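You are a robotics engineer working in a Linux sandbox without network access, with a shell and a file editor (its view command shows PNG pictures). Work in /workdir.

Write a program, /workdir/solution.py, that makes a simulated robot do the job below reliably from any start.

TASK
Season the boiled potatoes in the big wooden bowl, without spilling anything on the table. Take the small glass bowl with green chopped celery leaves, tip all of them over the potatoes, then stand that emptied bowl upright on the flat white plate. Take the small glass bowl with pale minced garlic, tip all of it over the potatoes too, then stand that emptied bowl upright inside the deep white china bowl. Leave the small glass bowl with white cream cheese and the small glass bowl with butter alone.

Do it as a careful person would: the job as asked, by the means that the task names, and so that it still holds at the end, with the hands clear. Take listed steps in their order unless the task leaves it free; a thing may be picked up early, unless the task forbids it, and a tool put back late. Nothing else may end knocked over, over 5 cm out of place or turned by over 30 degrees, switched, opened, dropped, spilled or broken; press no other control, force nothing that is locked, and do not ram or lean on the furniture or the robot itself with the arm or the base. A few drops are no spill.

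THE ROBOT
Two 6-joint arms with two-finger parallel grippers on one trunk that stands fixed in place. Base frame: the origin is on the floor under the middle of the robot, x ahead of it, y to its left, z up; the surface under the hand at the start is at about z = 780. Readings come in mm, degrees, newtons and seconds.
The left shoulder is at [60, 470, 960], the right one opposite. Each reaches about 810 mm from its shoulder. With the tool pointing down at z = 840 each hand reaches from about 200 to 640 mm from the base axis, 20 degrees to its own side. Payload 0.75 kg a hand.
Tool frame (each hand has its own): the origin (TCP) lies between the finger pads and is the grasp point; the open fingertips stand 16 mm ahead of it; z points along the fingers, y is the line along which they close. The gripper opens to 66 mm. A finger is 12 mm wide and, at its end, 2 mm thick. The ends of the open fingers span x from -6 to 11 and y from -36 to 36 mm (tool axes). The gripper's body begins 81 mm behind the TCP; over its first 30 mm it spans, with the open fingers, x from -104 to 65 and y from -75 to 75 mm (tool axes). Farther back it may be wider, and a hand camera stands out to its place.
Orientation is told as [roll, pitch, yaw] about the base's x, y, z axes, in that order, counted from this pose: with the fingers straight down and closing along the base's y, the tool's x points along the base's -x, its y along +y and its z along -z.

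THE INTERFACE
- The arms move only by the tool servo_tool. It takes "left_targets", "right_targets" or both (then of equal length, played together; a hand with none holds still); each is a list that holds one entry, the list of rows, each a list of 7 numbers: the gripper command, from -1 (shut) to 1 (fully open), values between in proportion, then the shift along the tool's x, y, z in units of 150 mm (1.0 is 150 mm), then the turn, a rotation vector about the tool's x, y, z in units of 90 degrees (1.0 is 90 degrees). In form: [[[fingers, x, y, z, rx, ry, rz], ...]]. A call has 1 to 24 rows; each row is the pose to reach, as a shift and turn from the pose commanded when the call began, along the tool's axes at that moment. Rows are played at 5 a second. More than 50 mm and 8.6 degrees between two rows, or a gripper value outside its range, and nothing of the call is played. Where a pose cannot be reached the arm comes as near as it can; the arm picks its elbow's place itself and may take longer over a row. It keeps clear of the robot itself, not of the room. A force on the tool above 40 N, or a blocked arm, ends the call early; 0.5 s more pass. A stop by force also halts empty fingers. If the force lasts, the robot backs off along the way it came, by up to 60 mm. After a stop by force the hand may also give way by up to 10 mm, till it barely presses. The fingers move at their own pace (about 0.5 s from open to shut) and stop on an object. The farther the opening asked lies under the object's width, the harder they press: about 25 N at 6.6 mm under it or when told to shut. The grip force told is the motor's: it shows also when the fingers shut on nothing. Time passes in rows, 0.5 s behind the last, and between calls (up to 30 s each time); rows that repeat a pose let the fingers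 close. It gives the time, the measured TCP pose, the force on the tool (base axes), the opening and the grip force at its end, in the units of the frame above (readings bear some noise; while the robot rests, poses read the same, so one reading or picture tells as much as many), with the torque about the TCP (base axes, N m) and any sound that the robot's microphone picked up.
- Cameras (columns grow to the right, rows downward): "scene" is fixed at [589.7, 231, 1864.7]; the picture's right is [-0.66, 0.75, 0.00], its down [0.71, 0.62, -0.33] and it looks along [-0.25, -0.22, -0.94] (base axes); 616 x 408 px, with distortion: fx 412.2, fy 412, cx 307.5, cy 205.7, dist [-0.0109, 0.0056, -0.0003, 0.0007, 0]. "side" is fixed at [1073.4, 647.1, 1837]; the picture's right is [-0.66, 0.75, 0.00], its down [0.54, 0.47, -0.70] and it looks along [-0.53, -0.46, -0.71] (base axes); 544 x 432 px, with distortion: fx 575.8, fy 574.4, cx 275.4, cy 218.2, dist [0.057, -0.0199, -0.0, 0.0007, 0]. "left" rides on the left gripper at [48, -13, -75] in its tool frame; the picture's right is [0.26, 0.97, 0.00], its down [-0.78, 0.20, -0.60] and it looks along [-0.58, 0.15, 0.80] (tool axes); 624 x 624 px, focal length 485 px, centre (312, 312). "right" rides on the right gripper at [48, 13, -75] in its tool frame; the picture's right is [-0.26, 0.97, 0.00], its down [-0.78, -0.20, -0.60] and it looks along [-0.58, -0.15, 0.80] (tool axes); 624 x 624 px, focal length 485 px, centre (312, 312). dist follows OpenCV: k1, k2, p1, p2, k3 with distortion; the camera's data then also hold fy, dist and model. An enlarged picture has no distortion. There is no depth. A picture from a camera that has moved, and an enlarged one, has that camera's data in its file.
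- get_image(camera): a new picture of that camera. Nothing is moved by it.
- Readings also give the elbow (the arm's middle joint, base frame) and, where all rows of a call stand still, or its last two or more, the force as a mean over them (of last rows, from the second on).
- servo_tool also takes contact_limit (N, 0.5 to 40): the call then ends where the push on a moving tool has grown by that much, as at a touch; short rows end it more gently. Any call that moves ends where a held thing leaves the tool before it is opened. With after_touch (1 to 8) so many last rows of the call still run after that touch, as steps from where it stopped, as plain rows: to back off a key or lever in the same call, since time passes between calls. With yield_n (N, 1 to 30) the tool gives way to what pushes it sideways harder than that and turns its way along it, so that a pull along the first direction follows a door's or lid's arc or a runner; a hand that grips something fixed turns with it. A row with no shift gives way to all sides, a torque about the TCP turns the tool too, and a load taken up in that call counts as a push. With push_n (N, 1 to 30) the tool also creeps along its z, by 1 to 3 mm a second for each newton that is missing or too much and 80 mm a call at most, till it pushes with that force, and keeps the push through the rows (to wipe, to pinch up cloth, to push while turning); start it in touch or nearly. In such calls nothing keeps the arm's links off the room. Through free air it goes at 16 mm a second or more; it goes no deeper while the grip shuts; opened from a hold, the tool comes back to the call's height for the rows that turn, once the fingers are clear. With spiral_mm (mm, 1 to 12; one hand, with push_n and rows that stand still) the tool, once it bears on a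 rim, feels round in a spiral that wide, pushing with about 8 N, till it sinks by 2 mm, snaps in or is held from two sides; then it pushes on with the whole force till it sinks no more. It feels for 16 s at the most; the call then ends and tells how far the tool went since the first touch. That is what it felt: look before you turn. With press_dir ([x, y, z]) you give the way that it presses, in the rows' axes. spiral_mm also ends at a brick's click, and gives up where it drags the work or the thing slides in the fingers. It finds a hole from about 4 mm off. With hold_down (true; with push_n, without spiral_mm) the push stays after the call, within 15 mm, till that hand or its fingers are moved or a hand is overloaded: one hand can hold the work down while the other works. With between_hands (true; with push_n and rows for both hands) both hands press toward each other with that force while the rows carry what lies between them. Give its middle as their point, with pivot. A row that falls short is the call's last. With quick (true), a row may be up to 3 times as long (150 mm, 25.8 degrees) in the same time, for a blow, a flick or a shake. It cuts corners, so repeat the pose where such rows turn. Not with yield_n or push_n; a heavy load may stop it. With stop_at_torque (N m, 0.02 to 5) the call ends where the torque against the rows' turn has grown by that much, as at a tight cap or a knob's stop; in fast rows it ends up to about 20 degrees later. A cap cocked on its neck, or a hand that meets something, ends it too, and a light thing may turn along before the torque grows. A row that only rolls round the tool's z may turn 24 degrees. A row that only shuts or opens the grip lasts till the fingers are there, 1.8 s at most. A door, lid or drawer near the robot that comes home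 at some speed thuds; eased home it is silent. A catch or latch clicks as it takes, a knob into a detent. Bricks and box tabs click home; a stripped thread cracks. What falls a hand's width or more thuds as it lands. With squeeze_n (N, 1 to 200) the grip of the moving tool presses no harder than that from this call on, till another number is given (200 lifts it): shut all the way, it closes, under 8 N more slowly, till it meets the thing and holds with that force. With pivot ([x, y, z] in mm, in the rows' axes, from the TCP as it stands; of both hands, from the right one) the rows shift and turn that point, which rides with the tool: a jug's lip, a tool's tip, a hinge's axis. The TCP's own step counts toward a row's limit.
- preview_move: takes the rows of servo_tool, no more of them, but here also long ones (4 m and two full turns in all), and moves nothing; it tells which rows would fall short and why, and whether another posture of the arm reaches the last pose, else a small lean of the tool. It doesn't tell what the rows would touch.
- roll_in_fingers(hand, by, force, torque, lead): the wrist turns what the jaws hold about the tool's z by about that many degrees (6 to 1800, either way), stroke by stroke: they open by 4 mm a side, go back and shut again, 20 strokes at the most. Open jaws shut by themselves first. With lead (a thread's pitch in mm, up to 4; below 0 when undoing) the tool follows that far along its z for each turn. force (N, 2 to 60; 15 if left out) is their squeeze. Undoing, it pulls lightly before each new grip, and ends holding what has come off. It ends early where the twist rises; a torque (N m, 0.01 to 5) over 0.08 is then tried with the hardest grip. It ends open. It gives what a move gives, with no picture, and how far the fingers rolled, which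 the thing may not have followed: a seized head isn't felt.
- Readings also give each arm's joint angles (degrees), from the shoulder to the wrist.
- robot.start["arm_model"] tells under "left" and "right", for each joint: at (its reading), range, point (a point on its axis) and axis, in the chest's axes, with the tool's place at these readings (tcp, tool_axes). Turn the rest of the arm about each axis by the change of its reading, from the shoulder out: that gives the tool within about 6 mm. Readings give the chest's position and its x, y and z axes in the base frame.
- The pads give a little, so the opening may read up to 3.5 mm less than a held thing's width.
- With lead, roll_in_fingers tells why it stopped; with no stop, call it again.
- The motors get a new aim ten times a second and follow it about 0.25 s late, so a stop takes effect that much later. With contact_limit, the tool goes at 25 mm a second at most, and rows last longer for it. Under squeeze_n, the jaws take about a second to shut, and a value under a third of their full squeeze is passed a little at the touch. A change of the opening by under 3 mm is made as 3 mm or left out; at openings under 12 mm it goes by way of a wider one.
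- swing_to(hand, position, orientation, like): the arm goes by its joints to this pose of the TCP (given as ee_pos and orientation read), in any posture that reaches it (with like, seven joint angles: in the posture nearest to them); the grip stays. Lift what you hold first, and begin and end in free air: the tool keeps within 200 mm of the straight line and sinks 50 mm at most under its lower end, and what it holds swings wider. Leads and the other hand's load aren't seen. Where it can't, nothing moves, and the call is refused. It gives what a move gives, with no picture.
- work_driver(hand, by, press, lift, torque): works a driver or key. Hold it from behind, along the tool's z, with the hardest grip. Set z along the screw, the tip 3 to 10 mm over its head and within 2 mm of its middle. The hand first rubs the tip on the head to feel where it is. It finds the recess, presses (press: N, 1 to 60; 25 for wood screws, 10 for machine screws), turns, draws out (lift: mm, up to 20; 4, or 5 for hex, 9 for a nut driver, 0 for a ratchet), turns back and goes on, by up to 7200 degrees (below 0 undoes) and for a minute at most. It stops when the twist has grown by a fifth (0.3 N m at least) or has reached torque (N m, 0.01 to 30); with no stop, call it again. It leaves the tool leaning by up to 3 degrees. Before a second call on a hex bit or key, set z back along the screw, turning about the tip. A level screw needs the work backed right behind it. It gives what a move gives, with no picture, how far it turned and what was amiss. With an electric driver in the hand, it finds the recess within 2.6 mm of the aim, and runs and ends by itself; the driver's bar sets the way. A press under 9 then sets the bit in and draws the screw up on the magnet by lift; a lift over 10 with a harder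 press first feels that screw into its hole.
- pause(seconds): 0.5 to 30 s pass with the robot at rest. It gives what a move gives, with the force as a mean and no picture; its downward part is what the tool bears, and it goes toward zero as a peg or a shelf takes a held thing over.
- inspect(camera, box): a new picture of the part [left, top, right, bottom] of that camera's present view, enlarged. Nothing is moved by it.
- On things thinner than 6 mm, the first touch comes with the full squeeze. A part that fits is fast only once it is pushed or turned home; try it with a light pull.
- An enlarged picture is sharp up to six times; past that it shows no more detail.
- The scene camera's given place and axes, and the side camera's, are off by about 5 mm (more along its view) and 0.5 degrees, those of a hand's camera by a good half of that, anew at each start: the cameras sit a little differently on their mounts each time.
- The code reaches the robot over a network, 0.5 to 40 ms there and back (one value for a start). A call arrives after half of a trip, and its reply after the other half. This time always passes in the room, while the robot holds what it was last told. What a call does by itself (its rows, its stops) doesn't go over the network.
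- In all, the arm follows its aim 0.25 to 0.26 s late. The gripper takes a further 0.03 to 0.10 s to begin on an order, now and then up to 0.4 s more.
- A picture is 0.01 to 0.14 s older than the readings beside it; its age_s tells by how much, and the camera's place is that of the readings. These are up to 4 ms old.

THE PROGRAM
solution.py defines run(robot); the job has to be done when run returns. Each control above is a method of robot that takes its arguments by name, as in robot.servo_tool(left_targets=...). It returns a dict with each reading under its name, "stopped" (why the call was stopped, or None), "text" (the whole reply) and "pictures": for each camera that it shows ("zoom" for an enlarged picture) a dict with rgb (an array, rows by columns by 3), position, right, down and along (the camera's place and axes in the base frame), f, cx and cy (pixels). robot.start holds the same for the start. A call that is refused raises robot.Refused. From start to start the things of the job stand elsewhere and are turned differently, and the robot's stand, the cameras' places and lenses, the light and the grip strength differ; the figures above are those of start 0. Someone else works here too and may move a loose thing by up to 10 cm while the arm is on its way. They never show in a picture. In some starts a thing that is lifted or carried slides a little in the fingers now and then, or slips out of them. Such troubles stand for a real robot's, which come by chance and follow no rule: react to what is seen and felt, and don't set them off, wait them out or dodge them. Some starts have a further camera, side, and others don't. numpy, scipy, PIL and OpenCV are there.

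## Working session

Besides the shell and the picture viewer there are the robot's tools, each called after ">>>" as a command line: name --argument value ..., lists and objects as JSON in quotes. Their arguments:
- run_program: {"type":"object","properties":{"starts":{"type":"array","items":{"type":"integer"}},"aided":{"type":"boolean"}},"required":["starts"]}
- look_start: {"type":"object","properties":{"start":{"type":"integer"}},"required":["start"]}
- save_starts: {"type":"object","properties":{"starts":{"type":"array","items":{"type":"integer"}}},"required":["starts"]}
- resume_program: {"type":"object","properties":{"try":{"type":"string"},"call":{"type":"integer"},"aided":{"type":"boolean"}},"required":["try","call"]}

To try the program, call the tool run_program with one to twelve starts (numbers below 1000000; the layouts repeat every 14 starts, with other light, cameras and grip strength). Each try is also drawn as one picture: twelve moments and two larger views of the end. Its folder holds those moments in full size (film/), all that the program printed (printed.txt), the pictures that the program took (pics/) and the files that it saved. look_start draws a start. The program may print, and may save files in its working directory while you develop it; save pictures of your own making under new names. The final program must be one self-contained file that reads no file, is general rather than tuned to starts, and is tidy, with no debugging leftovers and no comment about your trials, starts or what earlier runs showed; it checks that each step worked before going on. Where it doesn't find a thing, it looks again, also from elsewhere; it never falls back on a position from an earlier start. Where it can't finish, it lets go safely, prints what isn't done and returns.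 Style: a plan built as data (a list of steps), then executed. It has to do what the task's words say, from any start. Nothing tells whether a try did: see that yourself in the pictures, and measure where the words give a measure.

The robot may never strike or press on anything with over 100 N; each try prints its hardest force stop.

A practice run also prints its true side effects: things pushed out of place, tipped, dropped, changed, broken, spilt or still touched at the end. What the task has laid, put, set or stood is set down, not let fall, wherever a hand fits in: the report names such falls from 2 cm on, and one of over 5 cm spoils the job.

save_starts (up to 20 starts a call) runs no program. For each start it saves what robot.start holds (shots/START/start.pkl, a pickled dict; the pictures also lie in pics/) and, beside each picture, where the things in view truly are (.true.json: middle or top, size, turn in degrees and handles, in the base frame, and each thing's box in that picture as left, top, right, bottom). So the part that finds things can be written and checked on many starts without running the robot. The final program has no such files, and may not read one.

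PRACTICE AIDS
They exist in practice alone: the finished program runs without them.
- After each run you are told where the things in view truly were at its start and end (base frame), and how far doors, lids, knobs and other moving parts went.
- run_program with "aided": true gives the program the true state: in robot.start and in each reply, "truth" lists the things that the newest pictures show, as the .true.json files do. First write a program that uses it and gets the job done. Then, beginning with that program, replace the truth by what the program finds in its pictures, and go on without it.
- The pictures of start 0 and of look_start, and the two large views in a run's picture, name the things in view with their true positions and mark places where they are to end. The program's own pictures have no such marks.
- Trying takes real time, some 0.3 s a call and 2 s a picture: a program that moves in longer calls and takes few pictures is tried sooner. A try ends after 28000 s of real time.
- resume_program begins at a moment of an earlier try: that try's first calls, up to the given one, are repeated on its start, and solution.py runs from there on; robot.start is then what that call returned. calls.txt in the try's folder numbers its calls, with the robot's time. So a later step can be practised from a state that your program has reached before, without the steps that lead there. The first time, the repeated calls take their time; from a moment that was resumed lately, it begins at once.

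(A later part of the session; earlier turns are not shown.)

```bash
cd /workdir && cat dev/p2.py
```

```text
# ---------------------------------------------------------------- the arms

JAW_SPAN = 66.0
PARKED = np.array([-30.0, 5.0, 75.0, 0.0, 100.0, 60.0])
SAG = 20.0        # how far a rising hand stays under its command
STIFFNESS = 1.2   # N for each mm that a hand is kept from its command
SQUEEZE = 16.0    # N; a harder one would jerk a bowl that sags in the fingers, and toss its filling
TOUCH = 1.0       # N; so light a squeeze lets the fingers glide along a glass wall


class Linkage:
    """Kinematics of one arm: turntable, shoulder, elbow and a spherical wrist."""

    def __init__(self, model, chest, sense):
        points = np.array(model["point"]) + chest
        self.sense = sense
        self.shoulder = points[1]
        self.upper = np.linalg.norm(points[3] - points[1])
        self.fore = np.linalg.norm(points[5] - points[3])
        self.hand = np.linalg.norm(np.array(model["tcp"]) + chest - points[5])
        lean = bearing((points[3] - points[1]) @ np.stack([UP, heading(sense * model["at"][0])], 1))
        self.crank = lean - model["at"][1]
        self.limits = np.delete(np.array(model["range"]), 2, 0)

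    @staticmethod
    def forearm_axes(azimuth, rise):
        ahead = heading(azimuth) * np.cos(np.radians(rise)) + UP * np.sin(np.radians(rise))
        left = heading(azimuth + 90)
        return np.stack([np.cross(left, ahead), left, ahead], 1)

    def pose(self, q):
        azimuth, lean = self.sense * q[0], np.radians(q[1] + self.crank)
        elbow = self.shoulder + self.upper * (heading(azimuth) * np.sin(lean) + UP * np.cos(lean))
        forearm = self.forearm_axes(azimuth, 90 - q[1] - q[2])
        wrist = Rotation.from_euler("ZYZ", [self.sense * q[3], q[4], self.sense * q[5]], degrees=True)
        axes = forearm @ wrist.as_matrix()
        return elbow + self.fore * forearm[:, 2] + self.hand * axes[:, 2], axes

    def wrist(self, place, axes):
        """The wrist's place relative to the shoulder."""
        return place - self.hand * axes[:, 2] - self.shoulder

    def joints(self, place, axes):
        """Joint angles with the elbow up and the wrist bent forward; None beyond reach."""
        wrist = self.wrist(place, axes)
        out, span = np.hypot(*wrist[:2]), np.linalg.norm(wrist)
        if not 60 < span < self.upper + self.fore - 2:
            return None
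        lean = np.arctan2(out, wrist[2]) - np.arccos((self.upper ** 2 + span ** 2 - self.fore ** 2) / (2 * self.upper * span))
        rise = np.degrees(np.arctan2(wrist[2] - self.upper * np.cos(lean), out - self.upper * np.sin(lean)))
        m = self.forearm_axes(bearing(wrist), rise).T @ axes
        shoulder = np.degrees(lean) - self.crank
        return np.array([self.sense * bearing(wrist), shoulder, 90 - shoulder - rise, self.sense * bearing(m[:, 2]),
                         angle_between(m[:, 2], UP), self.sense * bearing([-m[2, 0], m[2, 1]])])

    def margin(self, poses):
        """Degrees that a run of close poses keeps from limits and singular postures; below 0 it fails."""
        q = [self.joints(*pose) for pose in poses]
        if any(row is None for row in q):
            return -1.0
        q = np.array(q)
        if np.abs(np.diff(q, axis=0)).max(initial=0) > 45:
            return -1.0
        return min((q - self.limits[:, 0]).min() - 6, (self.limits[:, 1] - q).min() - 6, q[:, 4].min() - 12, q[:, 2].min() - 12)


class Arm:
    """One arm with its hand and camera. It keeps both the pose it read last and the pose it was told."""

    def __init__(self, robot, side):
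        self.robot, self.side = robot, side
        self.sense = 1 if side == "right" else -1
        self.linkage = Linkage(robot.start["arm_model"][side], np.array(robot.start["chest position"]), self.sense)
        self.trim = np.eye(3)  # turn from the hand's axes as they are read to its true ones
        self.read(robot.start)
        self.told = self.pose
        self.gap = JAW_SPAN
        self.mount_score, self.mount_shift = 0.0, np.zeros(3)
        self.rise = 0.0  # how much higher things are for this arm than they truly are

    def read(self, reply):
        self.place = np.array(reply[self.side + "_ee_pos"], float)
        self.axes = Rotation.from_euler("xyz", reply[self.side + "_orientation"], degrees=True).as_matrix() @ TOOL_DOWN @ self.trim
        self.joints = np.delete(np.array(reply[self.side + "_joint angles"], float), 2)
        self.force = np.array(reply[self.side + "_wrist_force"], float)
        self.opening = reply[self.side + "_opening"]

    @property
    def pose(self):
        return self.place, self.axes

    def play(self, poses, **options):
        """Play the poses, one a row."""
        for first in range(0, len(poses), 24):
            part = poses[first:first + 24]
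            place, axes = self.told
            rows = [[2 * self.gap / JAW_SPAN - 1, *(self.trim @ axes.T @ (p - place) / 150).tolist(),
                     *(self.trim @ turn_vector(axes.T @ r) / 90).tolist()] for p, r in part]
            reply = self.robot.servo_tool(**{self.side + "_targets": [rows]}, **options)
            self.read(reply)
            self.told = self.pose if reply["stopped"] else part[-1]
            if reply["stopped"]:
                raise Setback(f"the {self.side} arm was stopped: {reply['stopped']}")

    def follow(self, poses, stride=25.0, twist=7.0):
        self.play(subdivide(self.told, poses, stride, twist))

    def shift(self, offset, stride=25.0):
        self.follow([(self.told[0] + offset, self.told[1])], stride)

    def steer(self, place, axes, stride=12.0):
        """Bring the pose as read to this one, allowing for how far the arm now trails its command."""
        self.follow([(self.told[0] + place - self.place, axes @ self.axes.T @ self.told[1])], stride)

    def swing(self, joints):
        """Go by the joints to a posture, in an arch over the table."""
        shares = np.linspace(0, 1, int(np.abs(joints - self.joints).max() / 2) + 2)[1:]
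        arch = np.array([0, -min(10.0, np.abs(joints - self.joints).max() / 6), 0, 0, 0, 0])
        fine = [self.linkage.pose(self.joints + s * (joints - self.joints) + np.sin(np.pi * s) * arch) for s in shares]
        fine = [(place, axes @ self.trim) for place, axes in fine]
        poses = [self.told]
        for pose, following in zip(fine, fine[1:] + [None]):
            if following is None or len(subdivide(poses[-1], [following], 40.0, 8.0)) > 1:
                poses.append(pose)
        self.follow(poses[1:], 40.0, 8.0)

    def swing_to(self, place, axes):
        joints = self.linkage.joints(place, axes @ self.trim.T)
        if joints is None:
            raise Setback(f"the {self.side} arm can't reach there")
        self.swing(joints)

    def park(self):
        """Swing aside, out of the fixed cameras' view of the table."""
        if np.abs(self.joints - PARKED).max() > 12:
            self.gap = JAW_SPAN
            self.swing(PARKED)

    def resistance(self):
        """Grows, in mm of spring, as something keeps the hand from sinking."""
        return (self.place[2] - self.told[0][2] + self.force[2] / STIFFNESS) / 2

    def set_jaws(self, gap):
        self.gap = gap
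        self.play([self.told] * 4, squeeze_n=200.0)

    def shut_jaws(self, squeeze):
        self.gap = 0.0
        self.play([self.told] * 7, squeeze_n=squeeze)

    def calibrate(self, picture):
        """Learn how the camera sits on its mount, if this picture shows the open fingers better than any before."""
        score, shift = match_fingers(picture, *self.pose)
        if score > max(self.mount_score, 0.3):
            self.mount_score, self.mount_shift = score, shift

    def level(self, seen_up):
        """Correct the hand's axes by a thing that stands upright but looks tilted; gives the correcting turn."""
        correction = turn(np.degrees(np.cross(seen_up, UP)))
        change = self.axes.T @ correction @ self.axes
        self.trim, self.axes, self.told = self.trim @ change, self.axes @ change, (self.told[0], self.told[1] @ change)
        return correction

    def look(self):
        picture = dict(self.robot.get_image(camera=self.side)["pictures"][self.side])
        correction = self.axes @ self.trim @ self.axes.T
        picture["position"] = self.place + correction @ (picture["position"] - self.place)
        picture.update({axis: correction @ picture[axis] for axis in ("right", "down", "along")})
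        if self.mount_score < 0.5 and self.opening > JAW_SPAN - 1:
            self.calibrate(picture)
        return View(picture, self.mount_shift)

    def look_past_fingers(self):
        view = self.look()
        view.mask_fingers(*self.pose, self.opening)
        return view


# ---------------------------------------------------------------- planning the poses

# Corner points of the hand behind the fingers, in tool axes: finger roots, rail, both camera housings, wrist.
HAND_BODY = np.array([[x, y * sense, z] for sense in (1, -1) for x, y, z in (
    (-20, 40, -65), (35, 40, -65), (-22, 75, -81), (25, 75, -81), (-22, 75, -111), (25, 75, -111), (-22, 38, -81),
    (65, 25, -75), (65, 25, -111), (-63, 22, -105), (-104, 22, -93), (-113, 22, -116), (-85, 22, -135),
    (-35, 35, -150), (35, 35, -150), (-35, 35, -200), (35, 35, -200))], float)
# Points on the backs of the fingers, as they stand when they come and go.
FINGER_BACKS = np.array([[x, y * sense, z] for sense in (1, -1) for x in (-12, 12) for y, z in ((34, -28), (39, -58))], float)
STAND_FRONT, STAND_TOP = 175.0, 840.0  # the shelf that bears the arms
PAD = np.array([2.0, 0.0, 0.0])        # middle of the finger pads, in tool axes
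GRIP_DEPTH = 10.0                      # of the grasp point under the rim
HOVER, NEAR = 105.0, 45.0              # heights over the grasp from which the hand looks
LIP = 25.0                             # of a glass bowl's lowest point over the wooden bowl's rim
FULL_TILT = 140.0                      # at which everything slides down a glass bowl's wall


def clearance(points, obstacles):
    """Least distance of points from the table, the stand and upright cylinders (x, y, radius, top)."""
    room = min(points[:, 2].min() - TABLE,
               np.hypot(np.maximum(points[:, 0] - STAND_FRONT, 0), np.maximum(points[:, 2] - STAND_TOP, 0)).min())
    for x, y, radius, top in obstacles:
        beside, above = apart(points, np.array([x, y, 0.0])) - radius, points[:, 2] - top
        outside = np.hypot(np.maximum(beside, 0), np.maximum(above, 0))
        room = min(room, np.where(outside > 0, outside, np.maximum(beside, above)).min())
    return room


def hand_clearance(place, axes, obstacles):
    return clearance(place + np.concatenate([HAND_BODY, FINGER_BACKS]) @ axes.T, obstacles)


def carry_height(start, end, obstacles):
    """Height of a glass rim at which the bowl clears what stands along its way."""
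    way = np.linspace(start, end, 30)
    tops = [top for x, y, radius, top in obstacles if apart(way, np.array([x, y, 0.0])).min() < radius + GLASS_RADIUS + 25]
    return max(tops + [TABLE + 60]) + GLASS_HEIGHT + 30


class Grip:
    """A pinch of a glass bowl's wall, that deep under the rim. The fingers point straight down the wall,
    so that the pads lie flat on it and the squeeze can't twist the bowl."""

    def __init__(self, sense, depth=GRIP_DEPTH, flare=GLASS_FLARE):
        self.sense, self.depth = sense, depth
        self.level = turn([sense * flare, 0.0, 0.0]) @ turn(180 * UP) @ TOOL_DOWN  # tool axes for a level bowl at azimuth 0
        pinched = (GLASS_RADIUS - 2.5) * heading(-90 * sense) + depth * self.level[:, 2]
        self.centre, self.axis = PAD - pinched @ self.level, UP @ self.level  # of the rim, in tool axes

    def pattern(self, view, place, axes, half=14.0):
        return filling_pattern(view, self.rim(place, axes), axes @ self.level.T, half)

    def as_slid(self, pattern, view, place, axes):
        """This grip, or a shallower one for which a hand's picture shows that pattern of the filling better."""
        grips = [Grip(self.sense, self.depth - slide) for slide in range(0, 24, 2)]
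        scores = [cv2.matchTemplate(grip.pattern(view, place, axes, 21.0), pattern, cv2.TM_CCOEFF_NORMED).max() for grip in grips]
        return grips[int(np.argmax(scores))] if max(scores) > 0.2 else self

    def upright(self, rim, azimuth):
        """The hand's pose for an upright bowl at rim, with the camera's side toward azimuth."""
        return self.holding(rim, turn(UP * azimuth) @ self.level)

    def holding(self, rim, axes):
        return rim - axes @ self.centre, axes

    def overlooking(self, rim, azimuth):
        """The pose from which the camera sees a standing bowl between the open fingers."""
        axes = turn(UP * azimuth) @ self.level
        return rim - axes @ [-27.0, -6.0 * self.sense, HOVER + 5], axes

    def rim(self, place, axes):
        return place + axes @ self.centre

    def azimuth(self, axes):
        return bearing((axes @ self.level.T)[:, 0])


def choose_azimuth(arm, grip, rim, obstacles, start=None):
    """The best azimuth for an upright bowl at rim, with the fingers about on its near side; None if there is none."""
    toward = bearing(rim - arm.linkage.shoulder)
    best = (-np.inf, None)
    for swerve in range(-160, -15, 5):
        azimuth = toward + arm.sense * swerve
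        low, high = grip.upright(rim, azimuth), grip.overlooking(rim, azimuth)
        way = subdivide(start, [high], 30.0, 8.0) if start else [high]
        margin = arm.linkage.margin(way + subdivide(high, [low], 30.0, 8.0))
        room = hand_clearance(*low, obstacles)
        if margin >= 0 and room >= -5:
            best = max(best, (min(room, 22) + min(margin, 15) - 0.1 * abs(swerve + 80), azimuth))
    return best[1]


def pour_poses(arm, grip, aim, azimuth, spin, roll, obstacles):
    """Poses that turn the bowl over with its lip above aim, and how far the stream falls short of aim.
    The fingers come to point toward azimuth, and the bowl spins under them, so that nothing runs past them.
    At last the upturned bowl rolls about its axis, so that what has caught on its lip comes off."""
    course = [(tilt, spin * (1 - np.exp(-tilt / 38))) for tilt in FULL_TILT * np.linspace(0, 1, 25) ** 1.3]
    course += [(FULL_TILT, course[-1][1] + rolled) for rolled in np.linspace(0, roll, 9)[1:]]
    poses, shortfall = [], 0.0
    for tilt, spun in course:
        axes = turn(heading(azimuth - 90) * tilt) @ turn(UP * (azimuth - arm.sense * (90 + spun))) @ grip.level
        axis = axes @ grip.axis
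        slope = np.hypot(*axis[:2])
        hang = max(GLASS_RADIUS * slope, GLASS_HEIGHT * axis[2] + (GLASS_FOOT + 6) * slope)
        rim = aim + UP * (LIP + hang + 1.5 * SAG * max(axis[2], 0)) - FLAT * axis * (10 + GLASS_RADIUS * axis[2])
        place = rim - axes @ grip.centre
        for _ in range(3):
            place = place + UP * max(0.0, 25 - hand_clearance(place, axes, obstacles))
        wrist = arm.linkage.wrist(place, axes)
        reach = np.sqrt(max((arm.linkage.upper + arm.linkage.fore - 45) ** 2 - wrist[2] ** 2, 0))
        short = max(0.0, np.hypot(*wrist[:2]) - reach)
        poses.append((place - short * unit(FLAT * wrist), axes))
        shortfall = max(shortfall, short - 1.5 * max(0.0, 65 - tilt))
    return poses, shortfall


def choose_pour(arm, grip, aim, obstacles, start):
    """The best run of poses from an upright bowl to one turned over above aim; None if there is none."""
    toward = bearing(aim - arm.linkage.shoulder)
    best = (-np.inf, None)
    for swerve, spin, roll in product((20, 28, 36, 44), (175, 150, 125), (55, -55, 25)):
        poses, shortfall = pour_poses(arm, grip, aim, toward + arm.sense * swerve, spin, roll, obstacles)
        margin = arm.linkage.margin(subdivide(start, poses[:1], 30.0, 8.0) + poses)
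        height = np.mean([place[2] for place, _ in poses])
        merit = min(margin, 10) - 0.3 * shortfall - 0.2 * height + 0.1 * spin + 0.5 * abs(roll)
        if margin >= 0 and shortfall < 80 and merit > best[0]:
            best = (merit, poses)
    return best[1]
```

```bash
cd /workdir && cat dev/p1.py
```

```text
"""Season the potatoes from two small glass bowls, and stand each emptied bowl where it belongs.

A glass bowl is wider than the jaws, so it is pinched by its wall and emptied by rolling the wrist.
The fixed cameras tell roughly where things are; the hand's camera guides the last centimetres.
Lengths are in mm, angles in degrees, places in the base frame.
"""
from dataclasses import dataclass
from itertools import product

import cv2
import numpy as np
from scipy.optimize import least_squares
from scipy.signal import fftconvolve
from scipy.spatial import Delaunay
from scipy.spatial.transform import Rotation


# ---------------------------------------------------------------- the things and the plan

TABLE = 780.0


@dataclass(frozen=True)
class Vessel:
    """A round vessel, known by the size of its rim and by what shows inside it.
    Its flat floor lies that high over the table, and leaves that much room round a glass bowl's foot."""
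    name: str
    radius: float
    height: float
    inside: str
    floor: float = 0.0
    room: float = 0.0

    @property
    def rim_z(self):
        return TABLE + self.height

    @property
    def tight(self):
        """Whether a hand that holds a glass bowl barely fits in."""
        return self.room < 15

    @property
    def leafy(self):
        """Whether what it holds is thin enough to get between a finger and its wall."""
        return self.inside == "green"


CELERY = Vessel("celery bowl", 43.5, 41.0, "green")
GARLIC = Vessel("garlic bowl", 43.5, 41.0, "pale grains")
WOOD = Vessel("wooden bowl", 147.0, 84.0, "brown")
PLATE = Vessel("white plate", 99.0, 19.0, "white", floor=6.0, room=35.0)
CHINA = Vessel("china bowl", 74.0, 67.0, "white", floor=8.0, room=7.0)
JUG = Vessel("milk jug", 42.0, 41.0, "milk")
GLASS_RADIUS, GLASS_HEIGHT = CELERY.radius, CELERY.height
GLASS_FOOT = 25.0       # radius of a glass bowl's foot
GLASS_FLARE = 17.0      # lean of its wall
FILL_Z = TABLE + 20.0   # level of what it holds


@dataclass(frozen=True)
class Step:
    action: str
    glass: Vessel
    target: Vessel
    words: str


PLAN = [
    Step("take", CELERY, PLATE, "take the celery bowl"),
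    Step("tip", CELERY, WOOD, "tip the celery over the potatoes"),
    Step("stand", CELERY, PLATE, "stand the celery bowl on the plate"),
    Step("take", GARLIC, CHINA, "take the garlic bowl"),
    Step("tip", GARLIC, WOOD, "tip the garlic over the potatoes"),
    Step("stand", GARLIC, CHINA, "stand the garlic bowl in the china bowl"),
    Step("check", CELERY, PLATE, "see that the celery bowl is still on the plate"),
    Step("check", GARLIC, CHINA, "see that the garlic bowl is still in the china bowl"),
]


class Setback(Exception):
    """A step did not work out, and may be tried again."""


# ---------------------------------------------------------------- geometry

UP = np.array([0.0, 0.0, 1.0])
FLAT = np.array([1.0, 1.0, 0.0])
TOOL_DOWN = np.diag([-1.0, 1.0, -1.0])


def unit(v):
    return np.asarray(v, float) / np.linalg.norm(v)


def turn(vector):
    return Rotation.from_rotvec(np.asarray(vector, float), degrees=True).as_matrix()


def turn_vector(matrix):
    return Rotation.from_matrix(matrix).as_rotvec(degrees=True)


def heading(angle):
    return np.array([np.cos(np.radians(angle)), np.sin(np.radians(angle)), 0.0])


def bearing(v):
    return np.degrees(np.arctan2(v[1], v[0]))


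def angle_between(a, b):
    return np.degrees(np.arccos(np.clip(unit(a) @ unit(b), -1, 1)))


def apart(a, b):
    """Distance of two places as seen from above."""
    return np.linalg.norm((np.asarray(a) - b)[..., :2], axis=-1)


def at_height(place, z):
    return np.array([place[0], place[1], z])


def spokes(normal, count):
    first = unit(np.cross([0.0, 1.0, 0.0] if abs(normal[1]) < 0.9 else [1.0, 0.0, 0.0], normal))
    angles = np.linspace(0, 2 * np.pi, count, endpoint=False)
    return np.outer(np.cos(angles), first) + np.outer(np.sin(angles), np.cross(normal, first))


def subdivide(start, poses, stride, twist):
    """Poses (place, axes) that lead from start through the given ones in small steps."""
    steps = []
    for (p0, r0), (p1, r1) in zip([start] + poses, poses):
        w = turn_vector(r0.T @ r1)
        n = max(1, int(np.ceil(max(np.linalg.norm(p1 - p0) / stride, np.linalg.norm(w) / twist))))
        steps += [(p0 + (p1 - p0) * k / n, r0 @ turn(w * k / n)) for k in range(1, n + 1)]
    return steps


# ---------------------------------------------------------------- reading pictures

# Corners of a finger, in tool axes from the middle of its pad.
FINGER = np.array([[x, y, z] for xs, back, z in (((-4.0, 7.0), 2.5, 18.0), ((-17.0, 15.0), 26.0, -30.0), ((-24.0, 24.0), 36.0, -60.0))
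                   for x in xs for y in (-2.0, back)])


class View:
    """A picture and the camera that took it; shift corrects the camera's place, in its own axes."""

    def __init__(self, picture, shift=(0.0, 0.0, 0.0), white=None):
        self.rgb = np.asarray(picture["rgb"], np.float32)
        self.axes = np.array([picture["right"], picture["down"], picture["along"]], float)
        self.place = np.asarray(picture["position"], float) + np.asarray(shift) @ self.axes
        self.focal = np.array([picture["f"], picture.get("fy", picture["f"])], float)
        self.centre = np.array([picture["cx"], picture["cy"]], float)
        self.dist = np.asarray(picture.get("dist", np.zeros(5)), float)
        self.size = np.array(self.rgb.shape[1::-1])
        self.white = self.colour_cast() if white is None else white
        self.masked = np.zeros(self.rgb.shape[:2], np.uint8)

    def colour_cast(self):
        pixels = self.rgb.reshape(-1, 3)[::3] + 1
        top = pixels.max(1)
        greys = pixels[(pixels.min(1) > 0.72 * top) & (top > 50) & (top < 250)]
        if len(greys) < 100:
            return np.ones(3, np.float32)
        greys = greys[greys.mean(1) >= np.median(greys.mean(1))]
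        return np.median(greys / greys.mean(1, keepdims=True), 0)

    def project(self, points):
        seen = (np.asarray(points, float) - self.place) @ self.axes.T
        depth = np.maximum(seen[..., 2], 1e-3)
        x, y = np.clip(seen[..., 0] / depth, -3, 3), np.clip(seen[..., 1] / depth, -3, 3)
        k1, k2, p1, p2, k3 = self.dist
        r2 = np.minimum(x * x + y * y, 1.5)
        gain = 1 + r2 * (k1 + r2 * (k2 + r2 * k3))
        u = x * gain + 2 * p1 * x * y + p2 * (r2 + 2 * x * x)
        v = y * gain + 2 * p2 * x * y + p1 * (r2 + 2 * y * y)
        return np.stack([u, v], -1) * self.focal + self.centre - 0.5

    def pixel_size(self, place):
        return np.linalg.norm(place - self.place) / self.focal[0]

    def mask(self, outline):
        cv2.fillPoly(self.masked, [np.rint(outline).astype(np.int32)], 1)

    def mask_fingers(self, place, axes, gap):
        """Hide the part of a hand's picture that the fingers take up."""
        for side in (1, -1):
            corners = place + ((FINGER + [0.0, gap / 2, 0.0]) * [1, side, 1]) @ axes.T
            self.mask(cv2.convexHull(self.project(corners).astype(np.float32))[:, 0])

    def sample(self, points, blur=0.0):
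        """The colours at a grid of places, and which of these places are in view."""
        uv = self.project(points).astype(np.float32)
        image = cv2.GaussianBlur(self.rgb, (0, 0), blur) if blur > 0.3 else self.rgb
        colours = cv2.remap(image, uv[..., 0], uv[..., 1], cv2.INTER_LINEAR, borderMode=cv2.BORDER_REPLICATE)
        free = cv2.remap(self.masked, uv[..., 0], uv[..., 1], cv2.INTER_NEAREST) == 0
        return colours, free & ((uv >= 1) & (uv <= self.size - 2)).all(-1)

    def plan(self, centre, half, step):
        """A level square about centre, as seen from straight above: places, colours, in view."""
        ticks = np.arange(-half, half + step / 2, step)
        grid = centre + np.stack(np.meshgrid(ticks, ticks, 0.0), -1)[:, :, 0]
        return (grid, *self.sample(grid, 0.4 * step / self.pixel_size(centre)))


def colour_mask(kind, image, white):
    """Where a plan shows that kind of stuff; pale grains show at a step of 1 mm."""
    image = (image + 4) / white
    level = np.log(image.mean(-1))
    tint = np.log(cv2.GaussianBlur(image, (0, 0), 1.5))
    yellow, red = (tint[..., 0] + tint[..., 1]) / 2 - tint[..., 2], tint[..., 0] - tint[..., 1]
    grain = cv2.GaussianBlur(np.abs(level - cv2.GaussianBlur(level, (0, 0), 1.6)), (0, 0), 1.5)
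    return {
        "green": (yellow > 0.35) & (red < 0.03),
        "pale grains": (yellow > 0.06) & (yellow < 0.28) & (np.abs(red) < 0.08) & (grain > 0.03) & (level > np.log(70)),
        "brown": (yellow > 0.35) & (red > 0.25),
        "white": (np.abs(yellow) < 0.2) & (np.abs(red) < 0.12) & (level > np.log(55)),
        "milk": (np.abs(yellow) < 0.12) & (grain < 0.015) & (level > np.log(130)),
        "purple": (yellow < -0.12) & (red > 0.06) & (level > np.log(45)),
    }[kind]


def share_within(mask, outer, inner=0.0):
    """For each pixel, the share of the mask in a ring about it."""
    ticks = np.arange(-int(outer), int(outer) + 1)
    distance = np.hypot(*np.meshgrid(ticks, ticks))
    kernel = ((distance <= outer) & (distance >= inner)).astype(float)
    return fftconvolve(mask.astype(float), kernel / kernel.sum(), mode="same")


def edge_field(image, valid, floor=0.08):
    """Edges as complex numbers: twice their direction, and a strength that levels off at 1."""
    level = np.sqrt(cv2.GaussianBlur(image, (0, 0), 0.8) + 10)
    slope = (cv2.Sobel(level, cv2.CV_32F, 1, 0) + 1j * cv2.Sobel(level, cv2.CV_32F, 0, 1)) / 8
    field = (slope ** 2).mean(-1) / ((np.abs(slope) ** 2).mean(-1) + floor ** 2)
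    return field * cv2.erode(valid.astype(np.uint8), np.ones((5, 5), np.uint8))


def ring_scores(field, radius, width):
    """For each pixel, the share of a circle about it along which edges run."""
    reach = int(radius + 3 * width + 1)
    ticks = np.arange(-reach, reach + 1)
    offset = ticks[None, :] + 1j * ticks[:, None]
    weight = np.exp(-0.5 * ((np.abs(offset) - radius) / width) ** 2)
    kernel = weight * np.exp(-2j * np.angle(offset)) / weight.sum()
    return fftconvolve(field, kernel.astype(np.complex64), mode="same").real


def peak(scores, grid):
    at = np.unravel_index(scores.argmax(), scores.shape)
    return float(scores[at]), grid[at]


def match_vessel(view, vessel, guess, reach, step=2.0, least=1.0):
    """Score and middle of the best rim of a large vessel within reach of guess.
    A rim is judged by the part that is in view, as long as that is the least share of it."""
    grid, image, valid = view.plan(guess, reach + vessel.radius + 10, step)
    radius = vessel.radius / step
    scores = ring_scores(edge_field(image, valid), radius, 0.9)
    scores /= np.maximum(share_within(valid, radius + 1, radius - 1), least)
    band = (0.95 * radius, 0.7 * radius)
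    inside = share_within(colour_mask(vessel.inside, image, view.white) & valid, *band)
    inside /= np.maximum(share_within(valid, *band), least / 2)
    return peak(scores * np.clip(inside / 0.4, 0, 1) * (apart(grid, guess) <= reach), grid)


def match_filling(view, glass, guess, reach, wood):
    """Share and middle of the patch outside the wooden bowl that looks most like that bowl's filling."""
    grid, image, valid = view.plan(at_height(guess, FILL_Z), reach + 25, 1.0)
    share = share_within(colour_mask(glass.inside, image, view.white) & valid, 22)
    return peak(share * (apart(grid, guess) <= reach) * (apart(grid, wood) > WOOD.radius), grid)


def match_ring(view, guess, reach):
    """Score and middle of the best ring of a glass bowl's size, in a picture from afar."""
    grid, image, valid = view.plan(guess, reach + GLASS_RADIUS + 8, 1.0)
    scores = ring_scores(edge_field(image, valid), GLASS_RADIUS - 1, 1.0)
    return peak(scores * (apart(grid, guess) <= reach), grid)


def match_glass(view, guess, reach, spread):
    """Score and middle of a level glass rim in a close picture; its apparent size gives its distance."""
    step = 0.6
    grid, image, valid = view.plan(guess, reach + GLASS_RADIUS * (1 + spread) + 8, step)
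    field = edge_field(image, valid)
    near = np.linalg.norm(grid - guess, axis=-1) <= reach
    radii = np.arange(1 - spread, 1 + spread + 0.06, 0.018) * GLASS_RADIUS
    rings = [ring_scores(field, r / step - 1.2, 1.3) for r in radii]
    best = (0.0, guess)
    for radius, ring, beyond in zip(radii, rings, rings[3:]):
        score, centre = peak((ring - 0.6 * np.maximum(beyond, 0)) * near, grid)
        if score > best[0]:
            best = (score, view.place + (centre - view.place) * GLASS_RADIUS / radius)
    return best


def shows_leftovers(view, glass, rim):
    """Whether a glass bowl that stands on something white holds a spot that is yellower or greener than its ground."""
    grid, image, valid = view.plan(rim - GLASS_HEIGHT / 2 * UP, 1.6 * GLASS_RADIUS, 0.5)
    outline = view.project(np.concatenate([rim + (GLASS_RADIUS - 5) * spokes(UP, 40),
                                           rim - GLASS_HEIGHT * UP + GLASS_FOOT * spokes(UP, 40)]))
    inside = valid & (Delaunay(outline).find_simplex(view.project(grid)) >= 0)
    image = cv2.GaussianBlur(image, (0, 0), 1.5)
    tint, unclipped = np.log(image + 4), image.max(-1) < 250
    red, green, blue = np.moveaxis(tint - np.median(tint[inside & unclipped], 0), -1, 0) * unclipped
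    yellow = np.clip(64 + 250 * (green - blue - np.maximum(red - green, 0)), 0, 255).astype(np.uint8)
    spots = cv2.erode((yellow / 250 - cv2.medianBlur(yellow, 41) / 250), cv2.getStructuringElement(cv2.MORPH_ELLIPSE, (7, 7)))
    return spots[inside].max() > (0.2 if glass.leafy else 0.034)


def filling_pattern(view, rim, axes, half):
    """The fine pattern of a held bowl's filling, much the same in any light; axes are those of the bowl."""
    ticks = np.arange(-half, half, 0.3)
    image, valid = view.sample(rim + (np.stack(np.meshgrid(ticks, ticks, 0.0), -1)[:, :, 0] - 25 * UP) @ axes.T)
    level = np.log(cv2.GaussianBlur(image.mean(-1), (0, 0), 1.0) + 10)
    edges = np.log(np.hypot(cv2.Sobel(level, cv2.CV_32F, 1, 0), cv2.Sobel(level, cv2.CV_32F, 0, 1)) + 0.05)
    return (edges - cv2.GaussianBlur(edges, (0, 0), 5)) * cv2.erode(valid.astype(np.uint8), np.ones((9, 9), np.uint8))


def trace_rim(view, centre, normal, window):
    """Points of the outermost clear edge near a glass rim, on up to 120 spokes."""
    rays = spokes(normal, 600)
    pixel = view.pixel_size(centre)
    radii = GLASS_RADIUS + np.arange(-window - 2 * pixel, window + 2 * pixel, pixel / 2)
    strip, valid = view.sample(centre + radii[:, None, None] * rays)
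    level = cv2.GaussianBlur(np.sqrt(strip + 10), (0, 0), sigmaX=2.0, sigmaY=1.4)
    across, along = (np.sqrt((np.gradient(level, axis=axis) ** 2).mean(-1)) for axis in (0, 1))
    along *= (pixel / 2) / (2 * np.pi * GLASS_RADIUS / len(rays))
    points = []
    for k in range(0, len(rays), 5):
        g = across[:, k]
        edges = [i for i in range(3, len(g) - 3)
                 if g[i - 1] <= g[i] > g[i + 1] and g[i] > max(0.03, 0.35 * g.max(), 2 * along[i, k])]
        if edges and valid[:, k].all():
            points.append(centre + radii[edges[-1]] * rays[k])
    return np.array(points).reshape(-1, 3)


def fit_glass(view, centre, slack):
    """Refine the rim of a standing glass bowl: the share of it that was traced, its middle and its axis.
    Its height (mm) and tilt (degrees) stay about within slack."""
    def circle(x):
        return centre + x[:3], turn([x[3], x[4], 0.0]) @ UP

    def misses(x, rays):
        middle, normal = circle(x)
        hits = view.place + rays * (((middle - view.place) @ normal) / (rays @ normal))[:, None]
        return np.linalg.norm(hits - middle, axis=1) - GLASS_RADIUS

    def residuals(x, rays, scale):
        miss = misses(x, rays) / scale
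        return np.concatenate([np.sign(miss) * np.sqrt(np.log1p(miss ** 2)), x / [30.0, 30.0, slack, slack, slack]])

    x = np.zeros(5)
    for window in (3.0, 2.0, 1.2):
        rays = trace_rim(view, *circle(x), window) - view.place
        if len(rays) < 12:
            return (0.0, *circle(x))
        x = least_squares(residuals, x, args=(rays, 0.2 * window)).x
    return (np.sum(np.abs(misses(x, rays)) < 0.42) / 120, *circle(x))


# Outline edges near the tip of one open finger, in tool axes; the other finger mirrors them.
FINGER_EDGES = np.array([[[-2.9, 33.0, 16.0], [6.7, 33.0, 16.0]],
                         [[-2.9, 33.0, 16.0], [-14.4, 33.0, -35.0]],
                         [[6.7, 34.6, 16.0], [12.3, 50.7, -15.0]]])


def match_fingers(picture, place, axes):
    """Score and shift of a hand's camera on its mount, from where it shows the open fingers."""
    view = View(picture)
    edges = np.concatenate([FINGER_EDGES, FINGER_EDGES * [1, -1, 1]])
    t = np.linspace(0.06, 0.94, 24)[:, None]
    seen = (place + (edges[:, None, 0] * (1 - t) + edges[:, None, 1] * t) @ axes.T - view.place) @ view.axes.T

    def pixels(shifts):
        d = seen - shifts[..., None, None, :]
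        return d[..., :2] / d[..., 2:] * view.focal + view.centre - 0.5

    runs = np.diff(pixels(np.zeros(3))[:, [0, -1]], axis=1)[:, 0]
    field = edge_field(view.rgb, view.masked == 0, 0.15)
    aligned = [(-field * np.exp(-2j * np.arctan2(run[1], run[0]))).real for run in runs]
    score, shift = 0.0, np.zeros(3)
    for blur, ticks in ((2.5, np.linspace(-11, 11, 31)), (1.0, np.linspace(-1.2, 1.2, 13))):
        shifts = shift + np.stack(np.meshgrid(ticks, ticks, ticks), -1).reshape(-1, 3)
        uv = np.clip(np.rint(pixels(shifts)).astype(int), 0, view.size - 1)
        scores = [cv2.GaussianBlur(m, (0, 0), blur)[uv[:, k, :, 1], uv[:, k, :, 0]].mean(-1) for k, m in enumerate(aligned)]
        score, shift = peak(np.mean(scores, 0), shifts)
    return score, shift
```

```bash
cd /workdir && cat dev/build.sh dev/hook.py dev/chunk.py; ls -d */ ; ls runs 2>/dev/null | tail -5; ls tries 2>/dev/null | tail -5
```

```text
cd /workdir
cat dev/p1.py dev/p2.py dev/p3.py > solution.py
[ "$1" = dev ] && cat dev/hook.py >> solution.py
python3 -c "import solution" && wc -l solution.py


# ================= development logging (not part of the final program)
import pickle as _pk, time as _tm, traceback as _tb
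np.set_printoptions(suppress=True, linewidth=220, precision=1)
_L=[]; _S={'n':0,'pic':None}
def _log(*a): _L.append(' '.join(str(x) for x in a))
def _fmt(r):
    if isinstance(r,tuple): return ' '.join(_fmt(x) for x in r)
    if isinstance(r,(float,np.floating)): return '%.2f'%r
    if isinstance(r,np.ndarray) and r.shape==(3,) and abs(np.linalg.norm(r)-1)<1e-3: return 'ax'+str((np.degrees(np.arcsin(r))[:2]).round(1))
    return str(r)
def _wrap(name,show=lambda a:''):
    f=globals()[name]
    def g(*a,**k):
        r=f(*a,**k); _log('   ',name,show(a),_fmt(r)); return r
    globals()[name]=g
_wrap('match_vessel',lambda a:a[1].name+' guess '+str(a[2])); _wrap('match_filling',lambda a:a[1].name); _wrap('match_ring'); _wrap('match_glass',lambda a:'guess '+str(a[1])); _wrap('fit_glass'); _wrap('match_fingers'); _wrap('choose_azimuth'); _wrap('shows_leftovers')
_play=Arm.play
def _play2(self,poses,**k):
    try: _play(self,poses,**k)
    finally: _log('  #%d %s n%d'%(_S['n'],self.side[0],len(poses)),self.place,'lag',self.place-self.told[0],turn_vector(self.axes@self.told[1].T),'F',self.force,'gap %.1f'%self.opening,'q',self.joints.round(),'res %.1f'%self.resistance(),'t %.0f'%_S.get('t',0))
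Arm.play=_play2
for _n in ('take','tip','stand','check','recover','clear_hands','put_back','confirm_from_aside'):
    def _mk(n):
        f=getattr(Job,n)
        def g(self,*a):
            _log('==',n,(getattr(a[0],"words",None) or a[0].name) if a else '')
            try: return f(self,*a)
            except Exception as e: _log('!!',repr(e)); raise
        setattr(Job,n,g)
    _mk(_n)
_slid=Grip.as_slid
def _slid2(self,*a):
    r=_slid(self,*a); _log('    grip %.1f -> %.1f'%(self.depth,r.depth),'nomatch' if r is self else ''); return r
Grip.as_slid=_slid2
class _Proxy:
    def __init__(s,r): s._r=r; s.start=r.start; s.Refused=r.Refused; s.D=[]; s.last=r.start
    def __getattr__(s,n):
        f=getattr(s._r,n)
        def g(**k):
            _S['n']+=1; r=f(**k)
            if 'clock' in r: _S['t']=r['clock']; s.last=r
            if r.get('stopped') or 'ound' in r.get('text','') or 'thud' in r.get('text',''): _log('  TEXT',r.get('stopped'),[l for l in r['text'].split('\n') if 'ound' in l or 'thud' in l or 'stop' in l])
            if n in('get_image','inspect'):
                T=[(t['name'].split()[-2][:5] if t['name']!='side plate' else 'plate',t['centre'],t['tilt']) for t in r.get('truth') or [] if t['name'] in('small glass bowl','wooden bowl','side plate','serving dish')]
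                _log('  #%d PIC'%_S['n'],n,k['camera'],' '.join('%s%s/%s'%(a,[int(v) for v in b],c) for a,b,c in T).replace(', ',','))
                p=next(iter(r['pictures'].values()))
                s.D.append((_S['n'],k['camera'],{a:b for a,b in p.items() if a!='rgb'},cv2.imencode('.png',np.asarray(p['rgb']))[1],{a:b for a,b in s.last.items() if a not in('pictures','text','truth')},r.get('truth')))
            return r
        return g
_run=run
def run(robot):
    p=_Proxy(robot)
    try: _run(p)
    except Exception: _log(_tb.format_exc()); print(_tb.format_exc()[-600:])
    open('log.txt','w').write('\n'.join(_L)+'\n'); _pk.dump(p.D,open('pics.pkl','wb'))

_play3=Arm.play; _tip3=Job.tip; _C={'on':False,'ims':[]}
def _chunked(self,poses,**k):
    if not _C['on'] or len(poses)<9: return _play3(self,poses,**k)
    for i in range(0,len(poses),4):
        _play3(self,poses[i:i+4],**k)
        r=self.robot.get_image(camera='side'); r2=self.robot.get_image(camera='scene')
        T=[(t['centre'],t['tilt']) for t in r['truth']+r2['truth'] if t['name']=='serving spoon'][:1]
        G=[(t['centre'],t['tilt']) for t in r['truth']+r2['truth'] if t['name']=='small glass bowl' and t['centre'][2]>850][:1]
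        _log('SPOON',_S['n'],T,G)
Arm.play=_chunked
def _tip4(self,step):
    _C['on']=True
    _log('BY',np.array(self.scene.bystanders).round().tolist(),self.scene.offset(self.arms[0]),self.scene.places[WOOD])
    _tip3(self,step); raise RuntimeError('stop')
Job.tip=_tip4
dev/
pics/
runs/
shots/
start0/
tmp/
078_start108
078_start109
078_start110
078_start111
079_start105
```

```bash
cd /workdir && grep -v PIC runs/079_start105/log.txt | cut -c1-260 | tail -90
```

```text
  #19 r n1 [ 570.  -256.8  818.7] lag [ 1.2 -4.3  5. ] [-0.7 -0.7 -0.1] F [-15.1  -5.9   7.3] gap 4.9 q [  20.   38.   82.   13.   42. -113.] res 5.5 t 28
  #20 r n1 [ 572.1 -256.1  813.7] lag [ 2.4 -4.6  8.7] [-0.7 -1.  -0. ] F [-18.4  -7.5  11.9] gap 7.5 q [  20.   39.   81.   13.   42. -113.] res 9.3 t 28
  #21 r n7 [ 575.  -254.4  815.6] lag [ 5.3 -2.9 10.6] [-0.5 -1.4 -0. ] F [-5.2 -2.8 10.8] gap 4.9 q [  20.   39.   81.   13.   42. -113.] res 9.8 t 30
BY [[-180.0, -90.0, 16.0, 917.0], [-165.0, -90.0, 16.0, 909.0], [-165.0, -75.0, 16.0, 905.0], [-150.0, -75.0, 16.0, 896.0], [-150.0, -60.0, 16.0, 893.0], [-135.0, -60.0, 16.0, 884.0], [-135.0, -45.0, 16.0, 881.0], [-120.0, -45.0, 16.0, 873.0], [-30.0, 15.0, 16
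== tip tip the celery over the potatoes
  #23 r n4 [ 567.3 -258.7  864.9] lag [ -5.   -5.8 -28.7] [-1.9  2.7  0.1] F [ -0.2  -1.4 -10.5] gap 3.5 q [  20.   36.   77.   11.   54. -110.] res -18.7 t 34
SPOON 25 [] []
  #26 r n4 [ 573.9 -257.4  951.4] lag [ -1.   -3.  -30.8] [-1.9  2.6  0.1] F [ 0.7 -0.6 -9.5] gap 3.5 q [  20.   32.   66.    9.   68. -107.] res -19.4 t 36
SPOON 28 [] [([607.0, -235.0, 932.0], 4)]
  #29 r n4 [ 534.6 -179.7  973.3] lag [-1.2 -4.  -8.9] [-1.4  0.4 -0.5] F [-19.8 -10.5  -7. ] gap 3.5 q [  27.   32.   62.   12.   72. -120.] res -7.4 t 37
SPOON 31 [([484.0, -4.0, 845.0], 41)] [([559.0, -146.0, 952.0], 3)]
  #32 r n4 [ 496.9 -101.   973.3] lag [ 0.3 -4.1 -8.9] [-1.7  0.3 -0.4] F [-23.2 -15.6  -7.5] gap 3.5 q [  35.   39.   50.   15.   82. -133.] res -7.6 t 38
SPOON 34 [([484.0, -4.0, 845.0], 41)] [([509.0, -61.0, 950.0], 4)]
  #35 r n2 [497.7 -99.9 949.7] lag [ 1.1 -3.  -5.1] [-1.4  0.  -0.1] F [5.2 4.5 4.8] gap 3.5 q [  35.   39.   54.   15.   77. -134.] res -0.6 t 39
SPOON 37 [([484.0, -4.0, 845.0], 41)] [([509.0, -60.0, 926.0], 4)]
    grip 4.9 -> 4.9 nomatch
    match_vessel wooden bowl guess [569.   5. 864.] 0.83 [572.   6. 864.]
  #40 r n4 [507.7 -82.9 945. ] lag [ 1.6 -3.6 -9.2] [-1.6  0.2  0.4] F [6.8 3.6 4.3] gap 3.5 q [  36.   39.   56.   16.   70. -123.] res -2.8 t 41
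SPOON 42 [([484.0, -4.0, 845.0], 41)] [([526.0, -44.0, 924.0], 0)]
  #43 r n4 [519.  -52.1 940.6] lag [  1.3  -3.2 -12.7] [-1.7  0.5  0.4] F [9.6 6.  2.8] gap 3.5 q [  38.   39.   58.   15.   57. -102.] res -5.2 t 43
SPOON 45 [([484.0, -4.0, 845.0], 41)] [([547.0, -18.0, 926.0], 9)]
  #46 r n4 [525.1 -24.2 941.3] lag [  0.7  -3.9 -12.3] [-1.8  0.3  0.3] F [7.1 4.8 3. ] gap 3.5 q [ 41.  39.  61.  13.  46. -79.] res -4.9 t 44
SPOON 48 [([484.0, -4.0, 845.0], 41)] [([559.0, 2.0, 930.0], 19)]
  #49 r n4 [531.6  -0.7 948.3] lag [ 1.8 -4.5 -6.9] [-1.6 -0.3  0.4] F [3.3 2.9 5. ] gap 3.5 q [ 43.  39.  62.  12.  36. -59.] res -1.4 t 46
SPOON 51 [([484.0, -4.0, 845.0], 41)] [([568.0, 18.0, 939.0], 30)]
  #52 r n4 [538.4  19.9 946.5] lag [  0.4  -3.9 -10.4] [-1.8 -0.2  0.3] F [0.8 0.3 4.5] gap 3.5 q [ 44.  41.  62.  16.  28. -45.] res -3.3 t 47
SPOON 54 [([484.0, -4.0, 845.0], 41)] [([574.0, 33.0, 934.0], 42)]
  #55 r n4 [545.6  37.8 950.5] lag [-2.4  0.1 -6.3] [-1.6 -0.2  0.6] F [2.3 3.2 6. ] gap 3.5 q [ 44.  43.  63.  30.  20. -44.] res -0.6 t 49
SPOON 57 [([484.0, -4.0, 845.0], 41)] [([578.0, 50.0, 934.0], 54)]
  #58 r n4 [548.6  37.  943.4] lag [ -0.9   0.5 -10.1] [-1.6 -0.5  0.7] F [3.1 2.2 1.4] gap 3.5 q [ 42.  43.  70.  83.  13. -85.] res -4.5 t 50
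SPOON 60 [([484.0, -4.0, 845.0], 41)] [([577.0, 51.0, 922.0], 66)]
  #61 r n4 [549.6  26.6 943.6] lag [ 0.5 -1.1 -7.1] [-1.5 -0.4  0.2] F [2.1 3.5 5.1] gap 3.5 q [  41.   43.   76.  132.   23. -123.] res -1.4 t 52
SPOON 63 [([484.0, -4.0, 845.0], 41)] [([573.0, 47.0, 918.0], 79)]
  #64 r n4 [547.4  14.2 953.8] lag [-0.2 -0.1 -6. ] [-1.6 -0.2  0.3] F [2.8 3.4 5.2] gap 3.5 q [  39.   44.   81.  146.   38. -129.] res -0.8 t 53
SPOON 66 [([484.0, -4.0, 845.0], 41)] [([567.0, 41.0, 927.0], 92)]
  #67 r n4 [545.3  -0.5 972.4] lag [-0.1  0.5 -6.5] [-1.7 -0.5  0.1] F [4.  3.5 4.3] gap 3.5 q [  38.   45.   84.  154.   53. -128.] res -1.4 t 54
SPOON 69 [([484.0, -4.0, 845.0], 41)] [([562.0, 34.0, 948.0], 106)]
  #70 r n4 [542.  -14.4 983.7] lag [ -1.3   0.4 -11.8] [-2.1  0.4  0.4] F [-13.2  -8.9   6.9] gap 3.5 q [  38.   49.   84.  160.   67. -125.] res -3.0 t 56
SPOON 72 [([484.0, -4.0, 845.0], 41)] [([557.0, 27.0, 963.0], 120)]
  #73 r n4 [ 541.9  -26.3 1011.8] lag [ -0.   -1.8 -12.6] [-2.3  0.4  0.2] F [-14.1 -11.9   6.7] gap 3.5 q [  38.   52.   80.  166.   78. -121.] res -3.5 t 57
SPOON 75 [([484.0, -4.0, 845.0], 41)] [([557.0, 20.0, 998.0], 134)]
  #76 r n4 [ 550.2  -35.4 1007.1] lag [ 0.3  0.4 -9.4] [-1.4 -0.1 -0. ] F [1.8 1.1 0.9] gap 3.5 q [ 36.  53.  78. 160.  79. -97.] res -4.3 t 59
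SPOON 78 [([484.0, -4.0, 845.0], 41)] [([556.0, 19.0, 987.0], 138)]
  #79 r n4 [ 564.5  -44.1 1004.4] lag [-1.5  0.4 -9.9] [-1.5  0.3  0.1] F [-18.6 -12.1   6.2] gap 3.5 q [ 31.  54.  73. 146.  77. -63.] res -2.4 t 60
SPOON 81 [([484.0, -4.0, 845.0], 41)] [([554.0, 16.0, 977.0], 136)]
  #82 r n1 [ 569.3  -44.8 1001.6] lag [ -1.3   1.  -11.1] [-1.7  0.2  0. ] F [-19.4  -9.5   6.2] gap 3.5 q [ 30.  56.  70. 143.  76. -55.] res -3.0 t 61
SPOON 84 [([484.0, -4.0, 845.0], 41)] [([555.0, 15.0, 973.0], 135)]
  #85 r n4 [568.8 -45.  996.6] lag [ -1.8   0.8 -10.1] [-1.8  0.4  0.3] F [-18.   -9.5   6.3] gap 3.5 q [ 30.  56.  70. 142.  77. -55.] res -2.4 t 62
SPOON 87 [([484.0, -4.0, 845.0], 41)] [([554.0, 15.0, 967.0], 135)]
  #88 r n4 [570.2 -44.6 995.1] lag [ -0.4   1.2 -17.6] [-2.1  1.   0.3] F [-11.8  -5.8   1.5] gap 3.5 q [ 30.  56.  70. 142.  76. -54.] res -8.2 t 64
SPOON 90 [([484.0, -4.0, 845.0], 41)] [([555.0, 15.0, 966.0], 134)]
  #91 r n1 [570.2 -44.6 995.4] lag [ -0.4   1.2 -17.3] [-2.1  0.9  0.3] F [-10.7  -6.5   2.4] gap 3.5 q [ 30.  56.  70. 142.  76. -54.] res -7.7 t 64
SPOON 93 [([484.0, -4.0, 845.0], 41)] [([555.0, 15.0, 966.0], 134)]
  #94 r n4 [560.5 -40.5 979.8] lag [  3.1   0.4 -36.4] [-2.7  2.2  0.2] F [ 19.3  12.2 -13.5] gap 3.5 q [ 33.  56.  76. 153.  77. -80.] res -23.8 t 66
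SPOON 96 [([484.0, -4.0, 845.0], 41)] [([558.0, 17.0, 954.0], 135)]
  #97 r n4 [547.2 -28.9 990.1] lag [  3.3   0.7 -36.1] [-3.3  2.1  0.2] F [ 12.6   9.1 -11.5] gap 3.5 q [  38.   55.   78.  165.   80. -112.] res -22.8 t 68
SPOON 99 [([484.0, -4.0, 845.0], 41)] [([559.0, 20.0, 974.0], 136)]
  #100 r n4 [543.5 -11.3 957.3] lag [ -0.3   0.5 -34.3] [-2.2  1.9  0.4] F [ 14.4  12.6 -12.8] gap 3.5 q [  38.   50.   84.  159.   64. -125.] res -22.5 t 69
SPOON 102 [([484.0, -4.0, 845.0], 41)] [([558.0, 28.0, 934.0], 115)]
  #103 r n4 [546.8  12.8 913.9] lag [ -1.3  -5.2 -40.8] [-2.3  2.6 -0.2] F [-0.5 -1.4 -8.8] gap 3.5 q [  39.   46.   81.  145.   35. -129.] res -24.1 t 70
SPOON 105 [([489.0, -5.0, 843.0], 21)] [([566.0, 37.0, 886.0], 87)]
  #106 r n4 [547.2  32.6 907.8] lag [ -2.3  -5.3 -47. ] [-2.7  3.  -0.2] F [ 2.3 -0.1 -7.9] gap 3.5 q [ 42.  46.  69.  68.  13. -71.] res -26.8 t 72
SPOON 108 [([492.0, -6.0, 842.0], 26)] [([575.0, 45.0, 885.0], 61)]
  #109 r n4 [537.4  18.6 912.8] lag [ -0.6  -5.2 -44.1] [-3.2  2.3 -0.5] F [ 6.1  6.  -9. ] gap 3.5 q [ 44.  44.  63.  16.  27. -44.] res -25.8 t 73
SPOON 111 [([492.0, -6.0, 842.0], 26)] [([572.0, 31.0, 898.0], 40)]
  #112 r n4 [527.3   1.4 913.8] lag [ -2.5  -2.4 -41.4] [-3.1  2.  -0. ] F [ 8.5  8.7 -7.7] gap 3.5 q [ 43.  42.  63.  12.  36. -58.] res -23.9 t 75
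SPOON 114 [([492.0, -6.0, 842.0], 26)] [([563.0, 19.0, 902.0], 28)]
  #115 r n4 [521.2 -24.4 911.3] lag [ -3.2  -4.1 -42.3] [-3.2  2.1 -0.1] F [ -0.2   0.5 -10. ] gap 3.5 q [ 41.  41.  62.  13.  45. -78.] res -25.3 t 76
SPOON 117 [([492.0, -6.0, 842.0], 26)] [([555.0, 1.0, 899.0], 17)]
  #118 r n4 [514.4 -53.  912.7] lag [ -3.3  -4.1 -40.6] [-3.5  2.2 -0.1] F [-1.6  1.1 -9.2] gap 3.5 q [  39.   41.   60.   14.   56. -101.] res -24.1 t 78
SPOON 120 [([492.0, -6.0, 842.0], 26)] [([542.0, -20.0, 896.0], 7)]
  #121 r n4 [503.4 -81.6 922. ] lag [ -2.7  -2.3 -32.2] [-2.9  2.  -0.1] F [-5.5 -1.7 -8.5] gap 3.5 q [  36.   41.   56.   15.   69. -122.] res -19.6 t 79
SPOON 123 [([492.0, -6.0, 842.0], 26)] [([521.0, -43.0, 900.0], 2)]
  #124 r n2 [494.6 -99.8 924.7] lag [ -2.   -2.9 -30.1] [-2.5  1.8 -0.3] F [-2.5 -1.8 -8.8] gap 3.5 q [  35.   41.   55.   15.   76. -134.] res -18.7 t 80
SPOON 126 [([492.0, -6.0, 842.0], 26)] [([505.0, -60.0, 900.0], 6)]
Traceback (most recent call last):
  File "solution.py", line 1184, in run
    try: _run(p)
         ~~~~^^^
  File "solution.py", line 1120, in run
    if not attempt(robot, getattr(job, step.action), step):
           ~~~~~~~^^^^^^^^^^^^^^^^^^^^^^^^^^^^^^^^^^^^^^^^
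  File "solution.py", line 1109, in attempt
    action(*arguments)
    ~~~~~~^^^^^^^^^^^^
  File "solution.py", line 1201, in _tip4
    _tip3(self,step); raise RuntimeError('stop')
                      ^^^^^^^^^^^^^^^^^^^^^^^^^^
RuntimeError: stop
```

```bash
cd /workdir && for s in 100 101 102 103 104 105 106 107 108 109 110 111; do echo "--- $s"; awk '/== tip/{f=1} /== stand/{f=0} f' runs/078_start$s/log.txt 2>/dev/null | grep -E '^  #[0-9]+ [lr] ' | cut -c1-200; done | head -120; ls runs/078_start105
```

```text
--- 100
--- 101
--- 102
--- 103
--- 104
--- 105
--- 106
--- 107
--- 108
--- 109
--- 110
--- 111
calls.txt
film
film.png
pics
printed.txt
solution.py
```

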